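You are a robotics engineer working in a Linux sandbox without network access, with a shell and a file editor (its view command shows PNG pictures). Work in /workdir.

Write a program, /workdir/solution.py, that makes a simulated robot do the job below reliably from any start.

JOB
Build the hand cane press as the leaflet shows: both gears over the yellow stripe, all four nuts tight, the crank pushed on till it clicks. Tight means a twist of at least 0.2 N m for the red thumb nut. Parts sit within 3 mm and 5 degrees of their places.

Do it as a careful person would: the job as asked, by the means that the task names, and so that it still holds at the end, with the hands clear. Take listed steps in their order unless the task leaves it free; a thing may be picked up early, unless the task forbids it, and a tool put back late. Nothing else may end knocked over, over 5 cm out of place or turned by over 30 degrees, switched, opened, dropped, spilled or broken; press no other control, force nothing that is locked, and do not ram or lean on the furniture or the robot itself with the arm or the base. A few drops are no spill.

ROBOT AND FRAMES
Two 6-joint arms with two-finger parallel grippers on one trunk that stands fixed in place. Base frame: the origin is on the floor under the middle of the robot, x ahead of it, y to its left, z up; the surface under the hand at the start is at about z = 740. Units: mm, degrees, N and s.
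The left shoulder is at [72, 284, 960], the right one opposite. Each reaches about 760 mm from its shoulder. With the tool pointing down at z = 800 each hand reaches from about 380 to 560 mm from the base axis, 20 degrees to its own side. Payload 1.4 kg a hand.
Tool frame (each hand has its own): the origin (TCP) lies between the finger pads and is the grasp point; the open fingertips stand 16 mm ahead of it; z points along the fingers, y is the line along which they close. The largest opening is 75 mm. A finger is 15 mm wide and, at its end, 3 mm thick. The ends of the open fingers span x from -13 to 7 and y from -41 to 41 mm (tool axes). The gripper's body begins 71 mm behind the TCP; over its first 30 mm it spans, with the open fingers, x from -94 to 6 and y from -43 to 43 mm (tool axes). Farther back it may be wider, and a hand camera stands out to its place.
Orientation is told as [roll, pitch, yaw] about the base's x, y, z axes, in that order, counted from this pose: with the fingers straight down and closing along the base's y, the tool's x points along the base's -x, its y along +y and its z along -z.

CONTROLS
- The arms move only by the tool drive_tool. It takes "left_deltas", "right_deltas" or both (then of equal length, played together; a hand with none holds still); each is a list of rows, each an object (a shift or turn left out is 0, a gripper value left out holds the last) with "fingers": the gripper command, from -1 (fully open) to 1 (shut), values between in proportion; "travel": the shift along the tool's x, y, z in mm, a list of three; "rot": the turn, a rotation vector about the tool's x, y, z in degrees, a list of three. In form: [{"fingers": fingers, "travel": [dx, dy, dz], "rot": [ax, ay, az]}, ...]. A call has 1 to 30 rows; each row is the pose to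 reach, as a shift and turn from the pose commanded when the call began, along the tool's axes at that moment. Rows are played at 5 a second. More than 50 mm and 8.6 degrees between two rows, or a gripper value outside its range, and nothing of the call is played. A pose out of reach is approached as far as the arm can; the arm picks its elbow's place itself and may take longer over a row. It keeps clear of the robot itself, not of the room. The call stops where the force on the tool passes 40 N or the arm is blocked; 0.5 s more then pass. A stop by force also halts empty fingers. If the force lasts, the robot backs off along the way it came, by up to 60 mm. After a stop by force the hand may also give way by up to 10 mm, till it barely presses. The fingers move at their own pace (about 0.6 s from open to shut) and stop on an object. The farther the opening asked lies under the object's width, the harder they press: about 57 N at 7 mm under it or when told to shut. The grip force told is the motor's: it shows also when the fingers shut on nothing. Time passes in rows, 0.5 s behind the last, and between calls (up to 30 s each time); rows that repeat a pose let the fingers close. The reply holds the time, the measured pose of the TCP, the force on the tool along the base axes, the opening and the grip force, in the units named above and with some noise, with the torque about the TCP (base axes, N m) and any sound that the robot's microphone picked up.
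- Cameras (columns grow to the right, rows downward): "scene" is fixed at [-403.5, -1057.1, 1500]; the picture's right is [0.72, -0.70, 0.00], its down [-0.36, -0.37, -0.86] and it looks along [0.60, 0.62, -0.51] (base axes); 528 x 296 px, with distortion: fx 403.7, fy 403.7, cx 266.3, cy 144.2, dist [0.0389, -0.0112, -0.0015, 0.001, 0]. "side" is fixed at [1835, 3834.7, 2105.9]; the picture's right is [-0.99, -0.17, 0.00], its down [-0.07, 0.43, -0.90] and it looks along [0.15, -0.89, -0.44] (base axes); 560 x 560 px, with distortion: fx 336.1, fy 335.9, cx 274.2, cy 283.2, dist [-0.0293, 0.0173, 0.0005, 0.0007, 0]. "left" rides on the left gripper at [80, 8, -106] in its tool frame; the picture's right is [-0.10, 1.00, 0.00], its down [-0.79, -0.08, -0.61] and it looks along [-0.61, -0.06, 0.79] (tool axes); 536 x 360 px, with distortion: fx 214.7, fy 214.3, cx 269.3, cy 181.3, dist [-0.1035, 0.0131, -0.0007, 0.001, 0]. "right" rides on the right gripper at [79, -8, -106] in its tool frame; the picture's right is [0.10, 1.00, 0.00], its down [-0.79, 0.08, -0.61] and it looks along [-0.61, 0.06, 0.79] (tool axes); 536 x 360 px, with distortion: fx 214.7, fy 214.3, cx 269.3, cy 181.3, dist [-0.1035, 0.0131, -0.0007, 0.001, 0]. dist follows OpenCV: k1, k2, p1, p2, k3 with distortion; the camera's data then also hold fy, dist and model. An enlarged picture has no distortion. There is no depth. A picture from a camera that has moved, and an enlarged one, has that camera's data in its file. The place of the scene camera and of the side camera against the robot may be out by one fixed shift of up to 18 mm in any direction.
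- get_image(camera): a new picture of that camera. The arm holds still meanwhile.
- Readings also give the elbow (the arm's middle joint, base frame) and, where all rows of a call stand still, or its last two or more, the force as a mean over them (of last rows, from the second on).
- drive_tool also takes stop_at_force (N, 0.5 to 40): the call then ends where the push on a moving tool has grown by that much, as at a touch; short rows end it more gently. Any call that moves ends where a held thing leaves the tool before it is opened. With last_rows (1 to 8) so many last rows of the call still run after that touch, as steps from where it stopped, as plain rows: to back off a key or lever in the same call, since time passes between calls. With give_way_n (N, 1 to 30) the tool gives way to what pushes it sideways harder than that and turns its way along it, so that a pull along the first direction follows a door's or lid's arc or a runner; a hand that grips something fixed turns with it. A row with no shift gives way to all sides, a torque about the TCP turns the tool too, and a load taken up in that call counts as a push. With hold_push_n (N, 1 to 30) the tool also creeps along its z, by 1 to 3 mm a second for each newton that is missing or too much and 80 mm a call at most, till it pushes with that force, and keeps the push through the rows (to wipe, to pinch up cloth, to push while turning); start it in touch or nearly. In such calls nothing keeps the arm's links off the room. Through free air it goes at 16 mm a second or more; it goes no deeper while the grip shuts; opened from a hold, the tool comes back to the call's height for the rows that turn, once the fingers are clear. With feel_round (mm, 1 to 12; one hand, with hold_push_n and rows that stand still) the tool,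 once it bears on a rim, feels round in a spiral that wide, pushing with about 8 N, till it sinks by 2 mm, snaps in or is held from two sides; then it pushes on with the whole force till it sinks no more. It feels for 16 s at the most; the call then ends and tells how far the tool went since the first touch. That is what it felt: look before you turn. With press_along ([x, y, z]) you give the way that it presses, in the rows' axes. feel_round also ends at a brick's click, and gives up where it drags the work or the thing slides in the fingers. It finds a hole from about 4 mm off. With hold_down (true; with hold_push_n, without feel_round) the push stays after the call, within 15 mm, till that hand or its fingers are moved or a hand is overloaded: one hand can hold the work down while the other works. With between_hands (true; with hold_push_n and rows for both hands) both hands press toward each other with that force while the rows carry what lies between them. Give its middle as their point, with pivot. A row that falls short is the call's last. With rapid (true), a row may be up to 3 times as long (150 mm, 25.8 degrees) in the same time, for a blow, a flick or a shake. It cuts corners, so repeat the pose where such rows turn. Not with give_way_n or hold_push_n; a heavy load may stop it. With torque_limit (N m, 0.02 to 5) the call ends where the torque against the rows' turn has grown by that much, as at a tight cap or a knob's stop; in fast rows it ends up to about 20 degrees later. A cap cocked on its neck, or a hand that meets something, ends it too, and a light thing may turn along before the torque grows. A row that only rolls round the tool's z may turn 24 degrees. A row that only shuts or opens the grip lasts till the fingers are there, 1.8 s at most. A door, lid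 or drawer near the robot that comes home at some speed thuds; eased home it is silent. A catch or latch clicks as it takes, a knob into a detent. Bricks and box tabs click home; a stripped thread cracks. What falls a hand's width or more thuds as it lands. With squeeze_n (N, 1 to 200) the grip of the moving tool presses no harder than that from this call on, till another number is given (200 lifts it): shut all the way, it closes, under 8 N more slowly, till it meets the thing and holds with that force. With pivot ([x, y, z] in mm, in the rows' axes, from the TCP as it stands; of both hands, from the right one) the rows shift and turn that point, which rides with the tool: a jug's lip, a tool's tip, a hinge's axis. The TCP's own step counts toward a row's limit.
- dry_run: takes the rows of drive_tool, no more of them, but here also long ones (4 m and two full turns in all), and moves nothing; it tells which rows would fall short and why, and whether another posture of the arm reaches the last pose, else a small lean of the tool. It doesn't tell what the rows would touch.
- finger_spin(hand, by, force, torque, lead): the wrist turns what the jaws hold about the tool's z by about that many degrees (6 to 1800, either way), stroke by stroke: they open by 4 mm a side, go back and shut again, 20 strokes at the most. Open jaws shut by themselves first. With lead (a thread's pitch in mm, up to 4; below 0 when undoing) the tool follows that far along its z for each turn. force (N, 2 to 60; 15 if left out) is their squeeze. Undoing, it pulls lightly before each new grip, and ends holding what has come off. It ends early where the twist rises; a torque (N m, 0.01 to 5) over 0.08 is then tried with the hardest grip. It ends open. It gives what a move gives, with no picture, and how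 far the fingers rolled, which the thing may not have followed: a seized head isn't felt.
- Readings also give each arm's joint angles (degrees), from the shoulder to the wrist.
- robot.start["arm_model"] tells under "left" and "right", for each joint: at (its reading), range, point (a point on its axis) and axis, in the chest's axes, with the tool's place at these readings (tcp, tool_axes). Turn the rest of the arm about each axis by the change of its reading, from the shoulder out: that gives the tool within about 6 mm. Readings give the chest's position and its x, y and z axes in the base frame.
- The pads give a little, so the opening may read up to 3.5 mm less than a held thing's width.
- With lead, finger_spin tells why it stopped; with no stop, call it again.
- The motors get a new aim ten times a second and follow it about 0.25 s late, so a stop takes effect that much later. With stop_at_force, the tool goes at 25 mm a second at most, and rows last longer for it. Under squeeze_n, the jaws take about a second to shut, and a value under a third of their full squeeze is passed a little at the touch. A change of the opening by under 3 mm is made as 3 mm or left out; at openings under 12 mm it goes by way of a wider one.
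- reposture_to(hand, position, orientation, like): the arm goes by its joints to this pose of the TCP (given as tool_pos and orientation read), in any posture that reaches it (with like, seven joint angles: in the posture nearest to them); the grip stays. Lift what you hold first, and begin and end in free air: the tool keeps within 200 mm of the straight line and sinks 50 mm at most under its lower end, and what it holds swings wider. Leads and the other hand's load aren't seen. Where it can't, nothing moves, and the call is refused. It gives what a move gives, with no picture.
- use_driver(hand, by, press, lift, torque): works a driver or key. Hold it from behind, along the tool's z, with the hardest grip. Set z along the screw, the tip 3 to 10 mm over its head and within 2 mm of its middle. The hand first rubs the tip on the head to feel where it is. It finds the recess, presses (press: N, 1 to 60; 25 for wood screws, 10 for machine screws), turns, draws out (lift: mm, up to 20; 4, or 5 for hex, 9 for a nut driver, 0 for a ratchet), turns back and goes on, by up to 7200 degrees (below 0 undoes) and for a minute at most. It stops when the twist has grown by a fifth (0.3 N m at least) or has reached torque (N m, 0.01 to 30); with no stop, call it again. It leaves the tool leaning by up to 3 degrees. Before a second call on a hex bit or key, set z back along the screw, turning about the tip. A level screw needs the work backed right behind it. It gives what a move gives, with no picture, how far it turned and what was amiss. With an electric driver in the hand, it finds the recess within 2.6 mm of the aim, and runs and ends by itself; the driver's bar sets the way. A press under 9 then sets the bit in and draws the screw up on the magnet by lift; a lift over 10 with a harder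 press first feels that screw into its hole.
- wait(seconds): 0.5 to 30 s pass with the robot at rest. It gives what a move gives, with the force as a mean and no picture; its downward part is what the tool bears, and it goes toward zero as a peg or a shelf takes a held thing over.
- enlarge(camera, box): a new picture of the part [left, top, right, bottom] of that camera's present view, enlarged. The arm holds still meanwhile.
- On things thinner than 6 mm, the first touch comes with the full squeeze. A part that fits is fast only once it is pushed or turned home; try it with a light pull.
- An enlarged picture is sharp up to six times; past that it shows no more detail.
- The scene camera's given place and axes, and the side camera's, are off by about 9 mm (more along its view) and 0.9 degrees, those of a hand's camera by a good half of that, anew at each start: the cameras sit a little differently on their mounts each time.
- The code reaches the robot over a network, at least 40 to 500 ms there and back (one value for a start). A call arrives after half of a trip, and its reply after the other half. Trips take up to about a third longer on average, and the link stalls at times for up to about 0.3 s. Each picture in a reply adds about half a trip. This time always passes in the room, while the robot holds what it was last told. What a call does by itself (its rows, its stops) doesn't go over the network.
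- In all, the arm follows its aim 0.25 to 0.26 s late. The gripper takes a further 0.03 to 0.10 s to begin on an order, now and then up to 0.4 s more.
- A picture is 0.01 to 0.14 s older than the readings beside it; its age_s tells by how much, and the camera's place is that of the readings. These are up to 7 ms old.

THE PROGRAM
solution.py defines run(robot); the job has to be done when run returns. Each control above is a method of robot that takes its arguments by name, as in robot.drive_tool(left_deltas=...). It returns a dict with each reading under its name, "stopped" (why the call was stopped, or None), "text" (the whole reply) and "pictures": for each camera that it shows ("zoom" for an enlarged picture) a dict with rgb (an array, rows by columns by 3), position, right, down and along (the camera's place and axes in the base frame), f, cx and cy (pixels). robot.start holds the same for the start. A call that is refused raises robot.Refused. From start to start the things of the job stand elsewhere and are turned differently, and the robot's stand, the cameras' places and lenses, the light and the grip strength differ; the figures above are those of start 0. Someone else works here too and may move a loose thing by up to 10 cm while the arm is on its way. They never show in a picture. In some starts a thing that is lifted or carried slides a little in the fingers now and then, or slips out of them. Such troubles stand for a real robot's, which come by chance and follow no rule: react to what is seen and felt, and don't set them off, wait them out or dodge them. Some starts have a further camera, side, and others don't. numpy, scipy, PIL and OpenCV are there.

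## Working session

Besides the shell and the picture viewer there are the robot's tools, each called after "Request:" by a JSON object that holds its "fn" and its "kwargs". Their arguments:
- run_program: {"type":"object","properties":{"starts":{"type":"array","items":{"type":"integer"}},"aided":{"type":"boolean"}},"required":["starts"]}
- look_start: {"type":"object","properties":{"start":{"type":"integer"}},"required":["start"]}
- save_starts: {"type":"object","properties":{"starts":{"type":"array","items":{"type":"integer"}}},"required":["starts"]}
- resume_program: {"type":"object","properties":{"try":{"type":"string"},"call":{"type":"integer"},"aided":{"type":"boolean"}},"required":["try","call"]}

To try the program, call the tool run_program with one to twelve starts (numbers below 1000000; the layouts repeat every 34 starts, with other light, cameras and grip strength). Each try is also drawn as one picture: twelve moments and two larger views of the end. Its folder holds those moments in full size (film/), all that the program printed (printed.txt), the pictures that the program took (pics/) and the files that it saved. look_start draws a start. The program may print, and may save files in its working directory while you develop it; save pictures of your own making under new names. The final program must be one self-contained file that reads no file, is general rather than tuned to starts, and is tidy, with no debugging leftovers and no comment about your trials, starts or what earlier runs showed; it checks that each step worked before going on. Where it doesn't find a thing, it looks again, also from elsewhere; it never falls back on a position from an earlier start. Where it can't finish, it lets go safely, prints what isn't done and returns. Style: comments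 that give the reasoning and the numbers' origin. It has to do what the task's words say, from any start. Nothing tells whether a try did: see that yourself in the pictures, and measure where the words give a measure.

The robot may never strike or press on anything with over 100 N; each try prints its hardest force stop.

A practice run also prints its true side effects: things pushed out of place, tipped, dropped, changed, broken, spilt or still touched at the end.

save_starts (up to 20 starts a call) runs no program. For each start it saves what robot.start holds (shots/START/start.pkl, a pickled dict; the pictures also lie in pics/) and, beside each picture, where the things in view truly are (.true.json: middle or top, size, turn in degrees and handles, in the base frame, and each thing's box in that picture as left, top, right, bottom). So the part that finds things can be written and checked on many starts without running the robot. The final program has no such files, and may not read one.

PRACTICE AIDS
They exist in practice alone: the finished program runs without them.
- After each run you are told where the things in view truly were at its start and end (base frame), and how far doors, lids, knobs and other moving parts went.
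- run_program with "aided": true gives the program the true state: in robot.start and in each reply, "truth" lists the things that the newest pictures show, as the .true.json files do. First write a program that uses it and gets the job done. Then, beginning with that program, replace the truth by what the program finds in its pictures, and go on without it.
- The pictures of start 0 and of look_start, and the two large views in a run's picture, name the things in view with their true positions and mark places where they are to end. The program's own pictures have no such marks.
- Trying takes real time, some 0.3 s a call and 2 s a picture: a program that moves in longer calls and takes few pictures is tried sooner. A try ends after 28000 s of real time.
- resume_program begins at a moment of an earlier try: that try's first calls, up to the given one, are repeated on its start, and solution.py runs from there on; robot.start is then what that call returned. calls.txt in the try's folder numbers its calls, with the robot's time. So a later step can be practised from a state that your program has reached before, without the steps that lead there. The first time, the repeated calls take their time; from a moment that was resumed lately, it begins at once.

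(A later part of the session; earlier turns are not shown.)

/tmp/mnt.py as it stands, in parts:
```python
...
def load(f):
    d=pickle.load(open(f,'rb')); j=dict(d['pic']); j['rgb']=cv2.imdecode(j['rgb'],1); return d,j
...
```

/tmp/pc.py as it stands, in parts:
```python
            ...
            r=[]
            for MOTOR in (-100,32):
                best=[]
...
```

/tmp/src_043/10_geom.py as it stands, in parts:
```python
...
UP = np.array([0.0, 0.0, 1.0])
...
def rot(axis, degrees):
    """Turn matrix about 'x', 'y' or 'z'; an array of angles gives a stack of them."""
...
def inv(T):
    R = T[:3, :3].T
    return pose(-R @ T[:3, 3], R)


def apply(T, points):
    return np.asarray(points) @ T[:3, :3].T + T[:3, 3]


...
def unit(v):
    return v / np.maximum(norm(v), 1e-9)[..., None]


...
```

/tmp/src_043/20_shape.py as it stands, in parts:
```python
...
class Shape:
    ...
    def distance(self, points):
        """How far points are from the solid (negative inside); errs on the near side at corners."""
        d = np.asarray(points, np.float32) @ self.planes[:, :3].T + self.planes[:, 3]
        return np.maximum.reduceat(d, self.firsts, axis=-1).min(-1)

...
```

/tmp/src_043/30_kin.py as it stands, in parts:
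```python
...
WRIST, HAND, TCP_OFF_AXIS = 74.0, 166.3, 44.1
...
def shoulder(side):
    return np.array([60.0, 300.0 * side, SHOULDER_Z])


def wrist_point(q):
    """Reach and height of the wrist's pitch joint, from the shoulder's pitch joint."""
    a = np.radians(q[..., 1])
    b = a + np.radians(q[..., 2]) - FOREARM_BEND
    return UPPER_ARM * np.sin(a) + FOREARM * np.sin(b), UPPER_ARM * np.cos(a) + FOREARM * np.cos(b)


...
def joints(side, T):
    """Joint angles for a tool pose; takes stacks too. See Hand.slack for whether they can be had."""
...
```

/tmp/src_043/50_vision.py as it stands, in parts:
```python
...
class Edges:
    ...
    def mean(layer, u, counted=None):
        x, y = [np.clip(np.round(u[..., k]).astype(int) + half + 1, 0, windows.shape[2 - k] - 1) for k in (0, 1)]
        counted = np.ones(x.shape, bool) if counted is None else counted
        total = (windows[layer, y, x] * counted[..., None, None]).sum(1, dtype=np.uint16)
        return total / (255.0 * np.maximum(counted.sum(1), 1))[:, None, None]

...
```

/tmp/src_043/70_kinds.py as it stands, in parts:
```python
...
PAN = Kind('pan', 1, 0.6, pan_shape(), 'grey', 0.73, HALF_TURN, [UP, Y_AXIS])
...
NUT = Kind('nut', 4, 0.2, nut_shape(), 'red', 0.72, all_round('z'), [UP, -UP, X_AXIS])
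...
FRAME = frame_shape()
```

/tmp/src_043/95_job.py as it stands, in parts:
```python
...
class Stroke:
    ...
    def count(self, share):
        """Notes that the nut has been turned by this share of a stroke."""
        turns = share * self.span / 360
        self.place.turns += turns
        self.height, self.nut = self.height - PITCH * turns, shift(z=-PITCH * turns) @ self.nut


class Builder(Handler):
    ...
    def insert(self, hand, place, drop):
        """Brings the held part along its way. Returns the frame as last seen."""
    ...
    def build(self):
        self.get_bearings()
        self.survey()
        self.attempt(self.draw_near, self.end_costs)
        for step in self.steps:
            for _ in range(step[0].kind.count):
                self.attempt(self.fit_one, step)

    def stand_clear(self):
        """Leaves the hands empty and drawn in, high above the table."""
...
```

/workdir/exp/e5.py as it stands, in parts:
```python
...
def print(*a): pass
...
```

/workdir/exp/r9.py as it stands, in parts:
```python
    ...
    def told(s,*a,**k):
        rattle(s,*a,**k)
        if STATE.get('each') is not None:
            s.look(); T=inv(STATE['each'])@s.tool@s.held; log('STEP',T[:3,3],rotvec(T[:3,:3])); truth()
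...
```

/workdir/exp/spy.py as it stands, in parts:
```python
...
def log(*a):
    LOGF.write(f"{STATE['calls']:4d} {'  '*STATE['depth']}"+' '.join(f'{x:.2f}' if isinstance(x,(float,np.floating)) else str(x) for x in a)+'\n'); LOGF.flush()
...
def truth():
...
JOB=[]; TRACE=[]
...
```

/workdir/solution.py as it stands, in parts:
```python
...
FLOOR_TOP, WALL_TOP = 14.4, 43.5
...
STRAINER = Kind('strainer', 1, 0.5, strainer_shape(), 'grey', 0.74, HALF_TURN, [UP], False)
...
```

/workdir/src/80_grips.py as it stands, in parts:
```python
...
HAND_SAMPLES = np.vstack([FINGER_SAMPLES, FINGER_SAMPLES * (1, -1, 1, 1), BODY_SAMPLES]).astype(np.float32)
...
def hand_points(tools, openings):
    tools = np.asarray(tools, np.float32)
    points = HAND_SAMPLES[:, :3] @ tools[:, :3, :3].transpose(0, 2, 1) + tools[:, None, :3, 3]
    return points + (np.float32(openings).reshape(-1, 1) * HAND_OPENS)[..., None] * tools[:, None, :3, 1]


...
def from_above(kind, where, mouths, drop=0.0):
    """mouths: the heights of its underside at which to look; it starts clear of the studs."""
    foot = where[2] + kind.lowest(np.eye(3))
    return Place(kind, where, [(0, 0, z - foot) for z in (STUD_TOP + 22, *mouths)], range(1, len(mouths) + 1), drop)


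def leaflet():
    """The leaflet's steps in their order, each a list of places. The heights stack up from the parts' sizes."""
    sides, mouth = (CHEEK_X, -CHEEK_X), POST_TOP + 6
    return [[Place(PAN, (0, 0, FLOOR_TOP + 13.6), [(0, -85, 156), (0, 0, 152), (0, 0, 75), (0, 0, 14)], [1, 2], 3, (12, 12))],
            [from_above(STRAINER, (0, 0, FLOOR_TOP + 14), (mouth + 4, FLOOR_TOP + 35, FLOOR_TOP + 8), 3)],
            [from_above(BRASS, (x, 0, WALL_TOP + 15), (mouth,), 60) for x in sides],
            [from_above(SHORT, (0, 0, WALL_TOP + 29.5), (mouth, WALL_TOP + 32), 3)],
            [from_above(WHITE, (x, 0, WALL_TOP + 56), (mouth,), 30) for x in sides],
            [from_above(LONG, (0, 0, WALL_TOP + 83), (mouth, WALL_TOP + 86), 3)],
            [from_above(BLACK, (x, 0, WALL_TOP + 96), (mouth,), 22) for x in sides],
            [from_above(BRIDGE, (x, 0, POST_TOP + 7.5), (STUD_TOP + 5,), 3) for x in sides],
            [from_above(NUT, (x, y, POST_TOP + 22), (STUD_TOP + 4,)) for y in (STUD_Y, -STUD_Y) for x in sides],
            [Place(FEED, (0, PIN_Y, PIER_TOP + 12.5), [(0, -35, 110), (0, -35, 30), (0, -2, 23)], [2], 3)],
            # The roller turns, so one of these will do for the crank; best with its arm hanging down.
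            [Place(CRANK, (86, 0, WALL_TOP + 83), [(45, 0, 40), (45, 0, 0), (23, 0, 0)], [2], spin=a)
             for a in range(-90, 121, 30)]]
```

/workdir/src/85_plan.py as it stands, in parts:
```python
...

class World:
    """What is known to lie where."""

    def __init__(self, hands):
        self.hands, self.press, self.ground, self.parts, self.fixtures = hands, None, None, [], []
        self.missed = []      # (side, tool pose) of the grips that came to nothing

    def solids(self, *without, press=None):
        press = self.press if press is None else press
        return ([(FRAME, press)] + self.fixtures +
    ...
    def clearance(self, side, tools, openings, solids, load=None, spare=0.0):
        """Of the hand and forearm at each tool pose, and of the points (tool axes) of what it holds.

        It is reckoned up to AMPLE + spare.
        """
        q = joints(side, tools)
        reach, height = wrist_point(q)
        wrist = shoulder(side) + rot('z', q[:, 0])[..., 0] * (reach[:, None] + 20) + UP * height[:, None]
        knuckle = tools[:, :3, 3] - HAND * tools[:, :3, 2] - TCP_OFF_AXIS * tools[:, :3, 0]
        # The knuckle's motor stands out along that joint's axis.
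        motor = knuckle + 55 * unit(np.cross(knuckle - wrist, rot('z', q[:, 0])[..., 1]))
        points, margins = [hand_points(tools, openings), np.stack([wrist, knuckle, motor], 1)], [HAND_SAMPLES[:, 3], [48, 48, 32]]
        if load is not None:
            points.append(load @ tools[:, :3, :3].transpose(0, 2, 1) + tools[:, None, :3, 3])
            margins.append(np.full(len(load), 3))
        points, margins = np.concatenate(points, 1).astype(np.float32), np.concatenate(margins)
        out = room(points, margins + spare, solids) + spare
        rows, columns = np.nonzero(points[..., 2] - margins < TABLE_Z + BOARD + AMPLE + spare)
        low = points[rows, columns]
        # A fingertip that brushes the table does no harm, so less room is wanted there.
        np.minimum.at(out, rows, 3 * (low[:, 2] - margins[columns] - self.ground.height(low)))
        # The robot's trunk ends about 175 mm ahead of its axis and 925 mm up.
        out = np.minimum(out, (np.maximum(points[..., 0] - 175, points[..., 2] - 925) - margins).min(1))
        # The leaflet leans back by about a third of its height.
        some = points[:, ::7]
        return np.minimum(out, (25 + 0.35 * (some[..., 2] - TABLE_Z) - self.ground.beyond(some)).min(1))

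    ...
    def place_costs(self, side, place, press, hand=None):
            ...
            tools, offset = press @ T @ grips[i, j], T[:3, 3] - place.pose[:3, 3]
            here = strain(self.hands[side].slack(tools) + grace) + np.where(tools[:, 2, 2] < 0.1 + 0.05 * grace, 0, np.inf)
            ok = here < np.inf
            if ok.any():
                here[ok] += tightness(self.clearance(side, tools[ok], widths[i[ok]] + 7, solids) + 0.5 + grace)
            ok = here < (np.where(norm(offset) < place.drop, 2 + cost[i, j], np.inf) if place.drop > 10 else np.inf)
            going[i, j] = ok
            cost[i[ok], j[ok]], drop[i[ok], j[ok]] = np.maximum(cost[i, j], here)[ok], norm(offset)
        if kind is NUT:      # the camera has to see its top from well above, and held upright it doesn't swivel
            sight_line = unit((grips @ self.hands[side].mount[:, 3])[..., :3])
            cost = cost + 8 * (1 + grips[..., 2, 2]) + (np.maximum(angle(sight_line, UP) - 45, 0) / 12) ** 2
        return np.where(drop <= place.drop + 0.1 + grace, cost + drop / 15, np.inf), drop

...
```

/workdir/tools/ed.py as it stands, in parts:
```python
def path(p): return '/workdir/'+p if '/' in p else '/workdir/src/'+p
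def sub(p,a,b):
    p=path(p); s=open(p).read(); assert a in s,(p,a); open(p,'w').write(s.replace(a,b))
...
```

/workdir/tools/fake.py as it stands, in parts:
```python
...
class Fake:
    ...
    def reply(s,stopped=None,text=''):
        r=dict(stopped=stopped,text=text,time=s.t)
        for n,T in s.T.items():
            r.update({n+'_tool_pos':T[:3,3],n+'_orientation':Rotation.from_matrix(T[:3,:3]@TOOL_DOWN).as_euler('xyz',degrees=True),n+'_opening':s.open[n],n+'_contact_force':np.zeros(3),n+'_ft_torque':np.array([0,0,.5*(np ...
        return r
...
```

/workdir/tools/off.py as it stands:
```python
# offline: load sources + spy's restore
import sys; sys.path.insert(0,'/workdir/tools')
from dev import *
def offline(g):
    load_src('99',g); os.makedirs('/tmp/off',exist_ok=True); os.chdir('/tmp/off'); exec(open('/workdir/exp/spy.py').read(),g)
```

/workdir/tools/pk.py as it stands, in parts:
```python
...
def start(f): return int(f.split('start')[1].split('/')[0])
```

```bash
cd /workdir; for r in 032 033 035 036 037 038 039 040 041 044; do python3 - $r <<'E'
import sys,glob,os,time
r=sys.argv[1]; out=[]
for d in sorted(glob.glob(f'/workdir/runs/{r}_start*')):
    try:
        p=glob.glob(d+'/pics/*')+glob.glob(d+'/ov/*'); ts=[os.path.getmtime(f) for f in p]+[os.path.getmtime(d+'/solution.py')]
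        L=open(d+'/calls.txt').read().strip().split('\n')
        out.append(f"{d.split('start')[1]}:{len(L)}c/{(os.path.getmtime(d+'/calls.txt')-min(ts))/60:.0f}m")
    except Exception as e: out.append('?')
print(r,len(out),' '.join(out))
E
done; diff -r /tmp/src_041 src | grep -v "^Only" | cut -c1-200
```

```text
032 1 60:463c/0m
033 10 64:1214c/0m 65:1250c/0m 66:2085c/0m 67:1095c/0m 74:1215c/0m 75:1069c/0m 76:1228c/0m 79:1461c/0m 81:1308c/0m 82:1145c/0m
035 10 100:1362c/0m 101:1467c/0m 109:1183c/0m 83:264c/0m 84:1218c/0m 85:1467c/0m 86:1209c/0m 87:1185c/0m 88:485c/0m 99:1250c/0m
036 2 83:185c/0m 88:144c/0m
037 12 136:52c/0m 137:52c/0m 138:52c/0m 139:52c/0m 140:52c/0m 141:82c/0m 142:52c/0m 143:52c/0m 144:82c/0m 145:52c/0m 146:52c/0m 147:82c/0m
038 12 141:84c/0m 144:101c/0m 148:52c/0m 149:52c/0m 150:52c/0m 151:53c/0m 152:52c/0m 153:52c/0m 154:52c/0m 155:55c/0m 156:52c/0m 157:52c/0m
039 12 158:82c/0m 159:52c/0m 160:52c/0m 161:52c/0m 162:52c/0m 163:52c/0m 164:52c/0m 165:52c/0m 166:52c/0m 167:55c/0m 168:52c/0m 169:52c/0m
040 2 117:1462c/0m 122:1287c/0m
041 12 102:581c/0m 103:1451c/0m 105:583c/0m 107:1395c/0m 110:1377c/0m 111:1424c/0m 113:1173c/0m 89:1202c/0m 90:1457c/0m 93:1241c/0m 94:1354c/0m 96:1225c/0m
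044 8 102:365c/0m 136:147c/0m 34:280c/0m 46:216c/0m 51:282c/0m 83:285c/0m 90:288c/0m 94:199c/0m
diff -r /tmp/src_041/80_grips.py src/80_grips.py
94c94,95
< give_grips(BRIDGE, *[pinches((0, y, 3), X_AXIS, -UP, 22, range(-70, 71, 10), (6, 8.5, 11), y / 10) for y in (0, 15)])
---
> give_grips(BRIDGE, *[pinches((0, y, 3), X_AXIS, -UP, 22, range(-70, 71, 10), (6, 8.5, 11), y / 10) for y in (0, 15)],
>            pinches((6, 0, 0), UP, -X_AXIS, 13.6, range(-60, 61, 15), (8, 11), 10))      # for one that stands on its side
97a99
>            pinches((44, 0, 2), Y_AXIS, -UP, 56, [0], (13, 17), 3),      # by the rim, which keeps the wrist above the studs
diff -r /tmp/src_041/85_plan.py src/85_plan.py
59c59,61
<         points, margins = [hand_points(tools, openings), np.stack([wrist, knuckle], 1)], [HAND_SAMPLES[:, 3], [48, 48]]
---
>         # The knuckle's motor stands out along that joint's axis.
>         motor = knuckle + 55 * unit(np.cross(knuckle - wrist, rot('z', q[:, 0])[..., 1]))
>         points, margins = [hand_points(tools, openings), np.stack([wrist, knuckle, motor], 1)], [HAND_SAMPLES[:, 3], [48, 48, 32]]
diff -r /tmp/src_041/92_handle.py src/92_handle.py
78c78,79
<         if not down or not -5 < hand.opening - kind.widths[i] < 4.5:
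---
>         # Fingers that a stop has halted may stand at the right width by chance, but they don't press.
>         if not down or not -5 < hand.opening - kind.widths[i] < 4.5 or hand.reading('finger_force') < 10:
187a189,205
> 
>     def topple(self, part):
>         """Lays a bridge flat that stands on its narrow side: set down leaning by over 32 degrees, it falls that way."""
>         if part.kind is not BRIDGE or abs(part.pose[2, 0]) < 0.8:
>             return False
>         world, options = self.world, []
>         for side, slant in itertools.product(self.hands, (44, -44)):
>             T = part.pose @ turn('y', slant)
>             T = shift(z=4 - world.hovering(BRIDGE, T)) @ T      # leaves the lower finger room to open
>             there = world.table_costs(side, BRIDGE.widths, T @ BRIDGE.grips, world.solids(part))
>             options.append(((world.pick_costs(side, part)[0].min(1) + there.min(1)).min(), side, T, there))
>         cost, side, T, there = min(options, key=lambda option: option[0])
>         if cost < np.inf and self.take(part, side, there):
>             self.put_down(self.hands[side], T)
>             world.parts.remove(part)
>             self.search(part.middle)
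>         return cost < np.inf
diff -r /tmp/src_041/95_job.py src/95_job.py
79c79
<             if poor and any(self.move(p, ends, worth=direct[part, side] - 2) for p in loose):
---
>             if poor and any(self.topple(p) or self.move(p, ends, worth=direct[part, side] - 2) for p in loose):
169,170c169,171
<         # A nut slips 6 mm on to its stud before the thread begins; the crank's catch is some way down its socket.
<         short = {NUT: shift(z=LOOSE_NUT - 1), CRANK: shift(x=9), STRAINER: shift(z=2)}.get(kind, shift(z=drop))
---
>         # A nut slips 6 mm on to its stud before the thread begins; the crank's catch is some way down its socket;
>         # the pan may meet the rails.
>         short = {NUT: shift(z=LOOSE_NUT - 1), CRANK: shift(x=9), STRAINER: shift(z=2), PAN: shift(z=5)}.get(kind, shift(z=drop))
194c195
<         tool, swing = press @ place.pose @ inv(hand.held), 6 if place.kind is PAN else 4      # the pan may ride on a rail
---
>         tool = press @ place.pose @ inv(hand.held)
196c197
<         rocks = [nudge(tool, np.r_[swing * k * press[:3, 1], 0, 0, 0]) for k in (0, 1, 1, -1, -1, 0.5, -0.5, 0)]
---
>         rocks = [nudge(tool, np.r_[mm * press[:3, 1], 0, 0, 0]) for mm in (0, 4, 4, -4, -4, 2, -2, 0)]
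198a200,210
>     def bed_pan(self, hand, place, press):
>         """Slides the pan slowly across the rails, which are 6 mm high, till it drops between them."""
>         seat, hand.weight, force = press @ place.pose, 0.0, 0.0
>         for k, y in enumerate(np.r_[0:-8:-1, -8:8, 8:-8:-1]):
>             hand.rattle(seat @ turn('z', (0, 0, 1.5, -1.5)[k % 4] * (k > 7)) @ inv(hand.held), force * seat[:3, 1] - 3 * UP)
>             _, aside, height = (inv(seat) @ hand.tool @ hand.held)[:3, 3]
>             if height < 3:
>                 return hand.rattle(seat @ inv(hand.held), -2 * UP)
>             force = np.clip(force + 0.25 * (y - aside), -8, 8)      # the wrist yields some 2.5 mm for each N
>         raise Mishap('the pan does not drop between the rails')
> 
218a231,232
>         elif kind is PAN:
>             self.bed_pan(hand, place, press)
241c255
<         world, kind, seat, astray = self.world, place.kind, place.part.pose, []
---
>         world, kind, seat, astray, clearly = self.world, place.kind, place.part.pose, [], 0
260,262c274,280
<         if len(astray) > 1 and norm(astray[0][:3, 3] - astray[-1][:3, 3]) < 3:
<             self.undo(place, astray[-1])
<             raise Mishap(f'the {kind.name} sits askew')
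---
>                 clearly += score > GOOD_FIT - 0.03 and (norm(off[:3]) > 4 or norm(off[3:]) > 5)
>                 if clearly > 1:      # a poorer view that fits by chance must not outvote them
>                     break
>         for one, other in itertools.combinations(astray, 2):
>             if norm(gap(one, other)[:3]) < 3:      # two views agree
>                 self.undo(place, nudge(one, gap(one, other) / 2))
>                 raise Mishap(f'the {kind.name} sits askew')
265c283
<         if self.search(world.press[:3, 3]):
---
>         if len(astray) < 2 and self.search(world.press[:3, 3]):
```

```bash
cd /workdir; ls -l --time-style=+%H:%M /tmp/solution_0*.py | awk '{print $6,$7}'; for r in 039 040 041 042; do echo $r $(for d in runs/${r}_start*; do echo "$(stat -c %y $d/calls.txt | cut -c12-16)/$(tail -1 $d/calls.txt | cut -d' ' -f1,2 | tr ' ' ,)"; done); done
python3 - <<'E'
import sys; sys.path.insert(0,'tools')
from ed import sub
sub('src/85_plan.py','''        # The knuckle's motor stands out along that joint's axis.
        motor = knuckle + 55 * unit(np.cross(knuckle - wrist, rot('z', q[:, 0])[..., 1]))
        points, margins = [hand_points(tools, openings), np.stack([wrist, knuckle, motor], 1)], [HAND_SAMPLES[:, 3], [48, 48, 32]]
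''','''        points, margins = [hand_points(tools, openings), np.stack([wrist, knuckle], 1)], [HAND_SAMPLES[:, 3], [48, 48]]
''')
sub('src/85_plan.py','''        q = joints(side, tools)
        reach, height = wrist_point(q)
        wrist = shoulder(side) + rot('z', q[:, 0])[..., 0] * (reach[:, None] + 20) + UP * height[:, None]
        knuckle = tools[:, :3, 3] - HAND * tools[:, :3, 2] - TCP_OFF_AXIS * tools[:, :3, 0]
''','''        wrist, knuckle, _ = wrist_parts(side, tools)
''')
sub('src/85_plan.py','''class World:
''','''def wrist_parts(side, tools):
    """At each tool pose, the wrist's pitch joint, its yaw joint, and the end of the motor that stands out from that one."""
    q = joints(side, tools)
    (reach, height), axes = wrist_point(q), rot('z', q[:, 0])
    wrist = shoulder(side) + axes[..., 0] * (reach[:, None] + 20) + UP * height[:, None]
    knuckle = tools[:, :3, 3] - HAND * tools[:, :3, 2] - TCP_OFF_AXIS * tools[:, :3, 0]
    return wrist, knuckle, knuckle + 55 * unit(np.cross(knuckle - wrist, axes[..., 1]))


class World:
''')
sub('src/85_plan.py','''        if kind is NUT:      # the camera has to see''','''        if kind is PAN and going.any():      # so deep in the frame, the wrist's motor (32 mm in radius) may come down on a stud
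            motors = wrist_parts(side, press @ place.pose @ grips[going])[2]
            cost[going] += np.maximum(32 - FRAME.distance(apply(inv(press), motors)), 0)
        if kind is NUT:      # the camera has to see''')
E
sed -i 's/for MOTOR in (-100,32):/for MOTOR in (0,):/; s/if r\[0\]!=r\[1\] or pl.kind is PAN: out.append(.*/out.append(str(r[0]))/' /tmp/pc.py; timeout 100 python3 /tmp/pc.py 1 0 100 101 102 17 26 22
```

```text
14:44 /tmp/solution_035.py
17:33 /tmp/solution_040.py
19:26 /tmp/solution_041.py
039 00:00/82,130.3 00:00/52,74.9 00:00/52,75.5 00:00/52,77.5 00:00/52,70.4 00:00/52,78.3 00:00/52,72.6 00:00/52,92.8 00:00/52,78.5 00:00/55,74.5 00:00/52,79.1 00:00/52,73.2
040 00:00/1462,2724.5 00:00/1287,2633.1
041 00:00/581,942.5 00:00/1451,2305.1 00:00/583,899.0 00:00/1395,2180.1 00:00/1377,2336.5 00:00/1424,2717.3 00:00/1173,1903.0 00:00/1202,2234.8 00:00/1457,2470.2 00:00/1241,2374.8 00:00/1354,2171.8 00:00/1225,1983.3
042 00:00/387,640.9 00:00/52,80.8 00:00/394,581.6 00:00/52,72.7 00:00/52,78.1 00:00/144,266.5 00:00/423,641.3 00:00/332,510.1 00:00/358,643.2 00:00/369,608.4 00:00/353,646.6 00:00/440,640.7
0 (432, -243, -135)
[(inf, 0, 0), (4.9, 498, 2)]
100 (438, -250, -138)
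[(inf, 0, 0), (5.1, 498, 2)]
101 (427, -245, -135)
[(inf, 0, 0), (4.8, 498, 2)]
102 (427, -238, -133)
[(inf, 0, 0), (4.7, 498, 2)]
17 (434, -16, -90)
[(3.0, 472, 5), (2.7, 472, 6)]
26 (427, 27, -87)
[(2.7, 472, 5), (3.1, 472, 6)]
22 (438, 75, -87)
[(2.7, 472, 6), (inf, 0, 0)]
```

```bash
cd /workdir; python3 - <<'E'
import glob,re,numpy as np
R=[]
for f in sorted(glob.glob('runs/0[234]*/log.txt')):
    t=open(f).read()
    m=[x for x in re.findall(r'juice\[(-?\d+),(-?\d+),(\d+)\]\S* pulp\[(-?\d+),(-?\d+),(\d+)\]',t) if abs(int(x[4]))<10 and abs(int(x[3]))<10 and int(x[5])<31 and int(x[2])<30]
    h=re.findall(r'insert (left|right) (?:pulp )?strainer',t)
    if m and h: R.append((f.split('/')[1],h[-1],*map(int,m[-1])))
for side in ('left','right'):
    for name,rows in (('all',[r for r in R if r[1]==side]),('>=030',[r for r in R if r[1]==side and r[0]>='030'])):
        if rows:
            a=np.array([r[2:] for r in rows]); print(side,name,len(a),'pan',a[:,:2].mean(0).round(1),'strainer',a[:,3:5].mean(0).round(1),a[:,3:5].std(0).round(1),'y',a[:,4].tolist())
E
grep -n -A26 "advance right" runs/044_start34/log.txt | tail -32 | cut -c1-170; grep -n -A8 "def strainer_shape" src/40_models.py; grep -n "STRAINER =" src/70_kinds.py; sed -n '/^def guarded/,$p' exp/spy.py | cut -c1-200; cat tools/build.sh
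```

```text
left all 38 pan [-0.2 -0.7] strainer [-0.4 -1.7] [1. 1.] y [-3, -2, -4, -3, -3, -3, -2, -2, -1, -2, -3, -2, -1, -2, -2, -2, -2, -1, -2, -2, 1, -1, -1, -1, -3, 0, -2, -1, -1, -1, -1, -1, -1, -1, -2, -3, -1, -2]
left >=030 14 pan [ 0.4 -0.4] strainer [-0.1 -1.4] [0.5 0.8] y [-3, 0, -2, -1, -1, -1, -1, -1, -1, -1, -2, -3, -1, -2]
right all 3 pan [ 0.7 -1.3] strainer [ 1.  -2.7] [0.8 1.2] y [-3, -1, -4]
right >=030 3 pan [ 0.7 -1.3] strainer [ 1.  -2.7] [0.8 1.2] y [-3, -1, -4]
535- 267           best strainer 0.88 0.30 [ 0.3 -0.2  0.3  1.2  1.1  0.2]
536- 267         check_hold -> True
537- 268         right settle [ 423.  -240.6  786.2] miss [-0.5  0.   0.4  0.1 -0.  -0.1] F [ 0.6  0.9 -0.9] open 38.90
538- 268       line_up -> T[ 427.5 -244.8  738. ]
539- 268       HELD line_up [ 0.3 -0.4 33.3] [-0.1  0.1 -0.1] F [ 0.6  0.9 -0.9]
540: 268       advance right T[ 427.5 -244.6  770.9] T[ 427.5 -244.7  768.4]
541- 269         right glide [ 423.  -240.6  783.7] miss [ 1.5  0.5  1.2  0.3 -0.4 -0. ] F [-2.1 -0.9  1.5] open 38.90
542- 269       advance -> True
543- 269     insert -> T[ 427.5 -244.8  738. ]
544- 269     HELD insert [-1.5  0.7 31.6] [ 0.1  0.4 -0. ] F [-2.1 -0.9  1.5]
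545- 270     right settle [ 423.  -240.6  783.7] miss [-0.7  0.1  0.1  0.   0.  -0. ] F [-1.3 -0.6 -1.2] open 38.90
546- 270     let_go right 3
547- 272       right grip 46.90 -> 47.00 0.1 moved [-0.1  0.5  0.2  0.  -0.1  0.1]
548- 272     let_go -> None
549- 273   put_in -> (right,strainer>[ 0.   0.  28.4])
550- 273   check_place right strainer>[ 0.   0.  28.4]
551- 273     sight right T[ 429.4 -244.4  740. ]
552- 274       fit ['frame'] 0.75 644 [-1.1 -0.5 -0.6 -0.3 -0.2  0. ]
553- 274     sight -> T[ 428.3 -244.9  739.4]
554- 275     best strainer 0.62 0.24 [-1.6  0.2  2.  -0.7 -0.2  0.2]
555- 275     best strainer 0.83 0.26 [-0.8 -0.1  0.9  0.6  1.5  0.1]
556- 276     right arch [ 18.1  -5.3 101.   72.7   6.1  27.4] miss [-0.4  0.5  3.2  0.4 -0.8  0.1] dq [0.09, -0.78, -0.0, -0.13, -0.06, 0.05]
557- 276     sight right T[ 429.4 -244.4  740. ]
558- 277       fit ['frame'] 0.76 1058 [-1.4 -1.6  0.9  0.1 -0.  -0.1]
559- 277     sight -> T[ 428.  -246.   740.9]
560- 278     best strainer 0.83 0.41 [-0.8  0.9 -1.9  0.7  1.5 -0.2]
561- 278   check_place -> None
562- 278 fit_one -> None
563- 278 TRUTH [435.0, -245.0] -135.00 juice[1,-2,28]y0t0 pulp[2,-4,29]y0t0 white[146,73,35]y25t0 black[144,-57,21]y-47t0
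564- 278 stand_clear
565- 278   empty_hands
566- 278   empty_hands -> None
79:def strainer_shape():
80-    feet = mirrored(mirrored([box((38, 42), (14, 18), (-10.5, -3.5))], 'x'), 'y')
81-    return Shape([box((-49, 49), (-24, 24), (-3.5, -2)), box((-20, 20), (-1.5, 1.5), (-2, 10.6))] + feet, pitch=1.5)
82-
83-
84-def roller_shape(end):
85-    """The gear's teeth and the body's flutes show as smooth outlines of about these radii."""
86-    return Shape([lathe('x', [(-92, 27.3), (-80, 27.3)], sides=32), lathe('x', [(-50.3, 24.3), (50.3, 24.3)], sides=32),
87-                  lathe('x', [(-94, 6.7), (end - 1, 6.7), (end, 6)], sides=16)])
49:STRAINER = Kind('strainer', 1, 0.5, strainer_shape(), 'grey', 0.74, HALF_TURN, [UP], False)
def guarded(f):
    def run(robot):
        try: f(Spy(robot))
        except (Exception,KeyboardInterrupt): log(traceback.format_exc()); builtins.print(traceback.format_exc()[-600:])
        flush_pic(); pickle.dump(TRACE,open('trace.pkl','wb'))
    return run
#!/bin/bash
# usage: build.sh UPTO extra.py
cd /workdir; : > solution.py
for f in src/*.py; do n=$(basename $f); [[ ${n:0:2} > $1 ]] || cat $f >> solution.py; done
shift; for f in "$@"; do cat $f >> solution.py; done
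python3 -m py_compile solution.py
```

```bash
cd /workdir; python3 - <<'E'
import sys; sys.path.insert(0,'tools')
from ed import sub
sub('src/80_grips.py','''            [from_above(STRAINER, (0, 0, FLOOR_TOP + 14),''','''            # Seen from the front, the strainer seems some 1.2 mm farther back than it is, and no seat corrects that.
            [from_above(STRAINER, (0, 1.2, FLOOR_TOP + 14),''')
sub('src/95_job.py','''Slides the pan slowly across the rails, which are 6 mm high, till it drops between them.''','''Slides the pan slowly to and fro till it drops between the rails; on one of them it rides 6 mm high.''')
E
tools/build.sh 99 && cp solution.py /tmp/solution_045.py && rm -rf /tmp/src_045 && cp -r src /tmp/src_045
python3 - <<'E'
import calendar
END=calendar.timegm((2027,1,1,1,22,0))
spy=open('/workdir/exp/spy.py').read()+f'''
class Cap:
    def __lt__(s,t): return t>1700 or os.path.getmtime('log.txt')>{END}
LIMIT=Cap()
@guarded
def run(robot):
    job=Builder(robot); JOB[:]=[job]
    job.build(); job.stand_clear(); log('DOUBTS',job.doubts)
'''
open('/workdir/exp/cap.py','w').write(f'''

PRACTICE = {spy!r}
plain_run = run


def run(robot):
    if 'truth' not in robot.start:
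        return plain_run(robot)
    exec(PRACTICE, globals())
    return globals()['run'](robot)
''')
E
grep -n "truth" exp/spy.py | cut -c1-160; python3 -c "
import numpy as np
class C:
    def __lt__(s,t): return t>5
print(6.0>C(), 4.0>C())"; timeout 200 python3 tools/fake.py 2>&1 | tail -5; tools/build.sh 99 exp/cap.py; tail -8 solution.py | cut -c1-120
```

```text
17:            if r.get('truth'): STATE['truth']=r['truth']
135:def truth():
136:    T=STATE.get('truth') or []; f=[t for t in T if 'frame' in t['name']]
True False
                        ~~~~~~~~~~^^^^^^^^
  File "<string>", line 94, in g
  File "/workdir/src/95_job.py", line 89, in fetch
    raise Unfinished(f'no {kind.name} could be taken up')
Unfinished: no pan could be taken up
plain_run = run


def run(robot):
    if 'truth' not in robot.start:
        return plain_run(robot)
    exec(PRACTICE, globals())
    return globals()['run'](robot)
```

```bash
cd /workdir; sed -i "s/n+'_finger_force':0\./n+'_finger_force':50./" tools/fake.py; (time timeout 280 python3 tools/fake.py) 2>&1 | tail -8; grep -c "fit_one -> None" /tmp/off/log.txt; grep MISHAP /tmp/off/log.txt | sort | uniq -c | head -5; grep -n "truth()" exp/spy.py | cut -c1-160; python3 -c "
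import pickle; print(list(pickle.load(open('/workdir/shots/0/start.pkl','rb')))[-6:])"
```

```text
0 0 195 95 8 | 1 0 242 143 8 | 2 0 296 210 12 | 2 1 347 270 16 | 3 0 402 329 18 | 4 0 439 370 20 | 4 1 477 413 21 | 5 0 544 486 26 | 6 0 571 517 26 | 6 1 600 550 27 | 7 0 634 587 27 | 7 1 665 622 28 | 8 0 800 809 30 | 8 1 947 1004 32 | 8 2 1070 1191 33 | 8 3 1215 1387 37 | 9 0 1240 1417 38 | 10 0 1279 1460 42 | []
RSS 384.756

real	0m44.584s
user	0m40.561s
sys	0m1.248s
18
      1  138         MISHAP test
      1  256         MISHAP test
      1  486       MISHAP test
135:def truth():
['right_joint angles', 'right_elbow', 'chest position', 'chest axes', 'pictures', 'arm_model']
```

```bash
cd /workdir; python3 - <<'E'
p='/workdir/exp/cap.py'; t=open(p).read()
a="job=Builder(robot); JOB[:]=[job]\\n    job.build()"
assert t.count(a)==1
t=t.replace(a,"job=Builder(robot); JOB[:]=[job]; one=job.fit_one\\n    def told(places):\\n        try: return one(places)\\n        finally: truth()\\n    job.fit_one=told\\n    job.build()")
open(p,'w').write(t)
g={'run':None}; exec(t,g); compile(g['PRACTICE'],'x','exec'); print(g['PRACTICE'][-420:])
E
tools/build.sh 99 exp/cap.py
```

```text
        flush_pic(); pickle.dump(TRACE,open('trace.pkl','wb'))
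    return run

class Cap:
    def __lt__(s,t): return t>1700 or os.path.getmtime('log.txt')>1798766520
LIMIT=Cap()
@guarded
def run(robot):
    job=Builder(robot); JOB[:]=[job]; one=job.fit_one
    def told(places):
        try: return one(places)
        finally: truth()
    job.fit_one=told
    job.build(); job.stand_clear(); log('DOUBTS',job.doubts)
```

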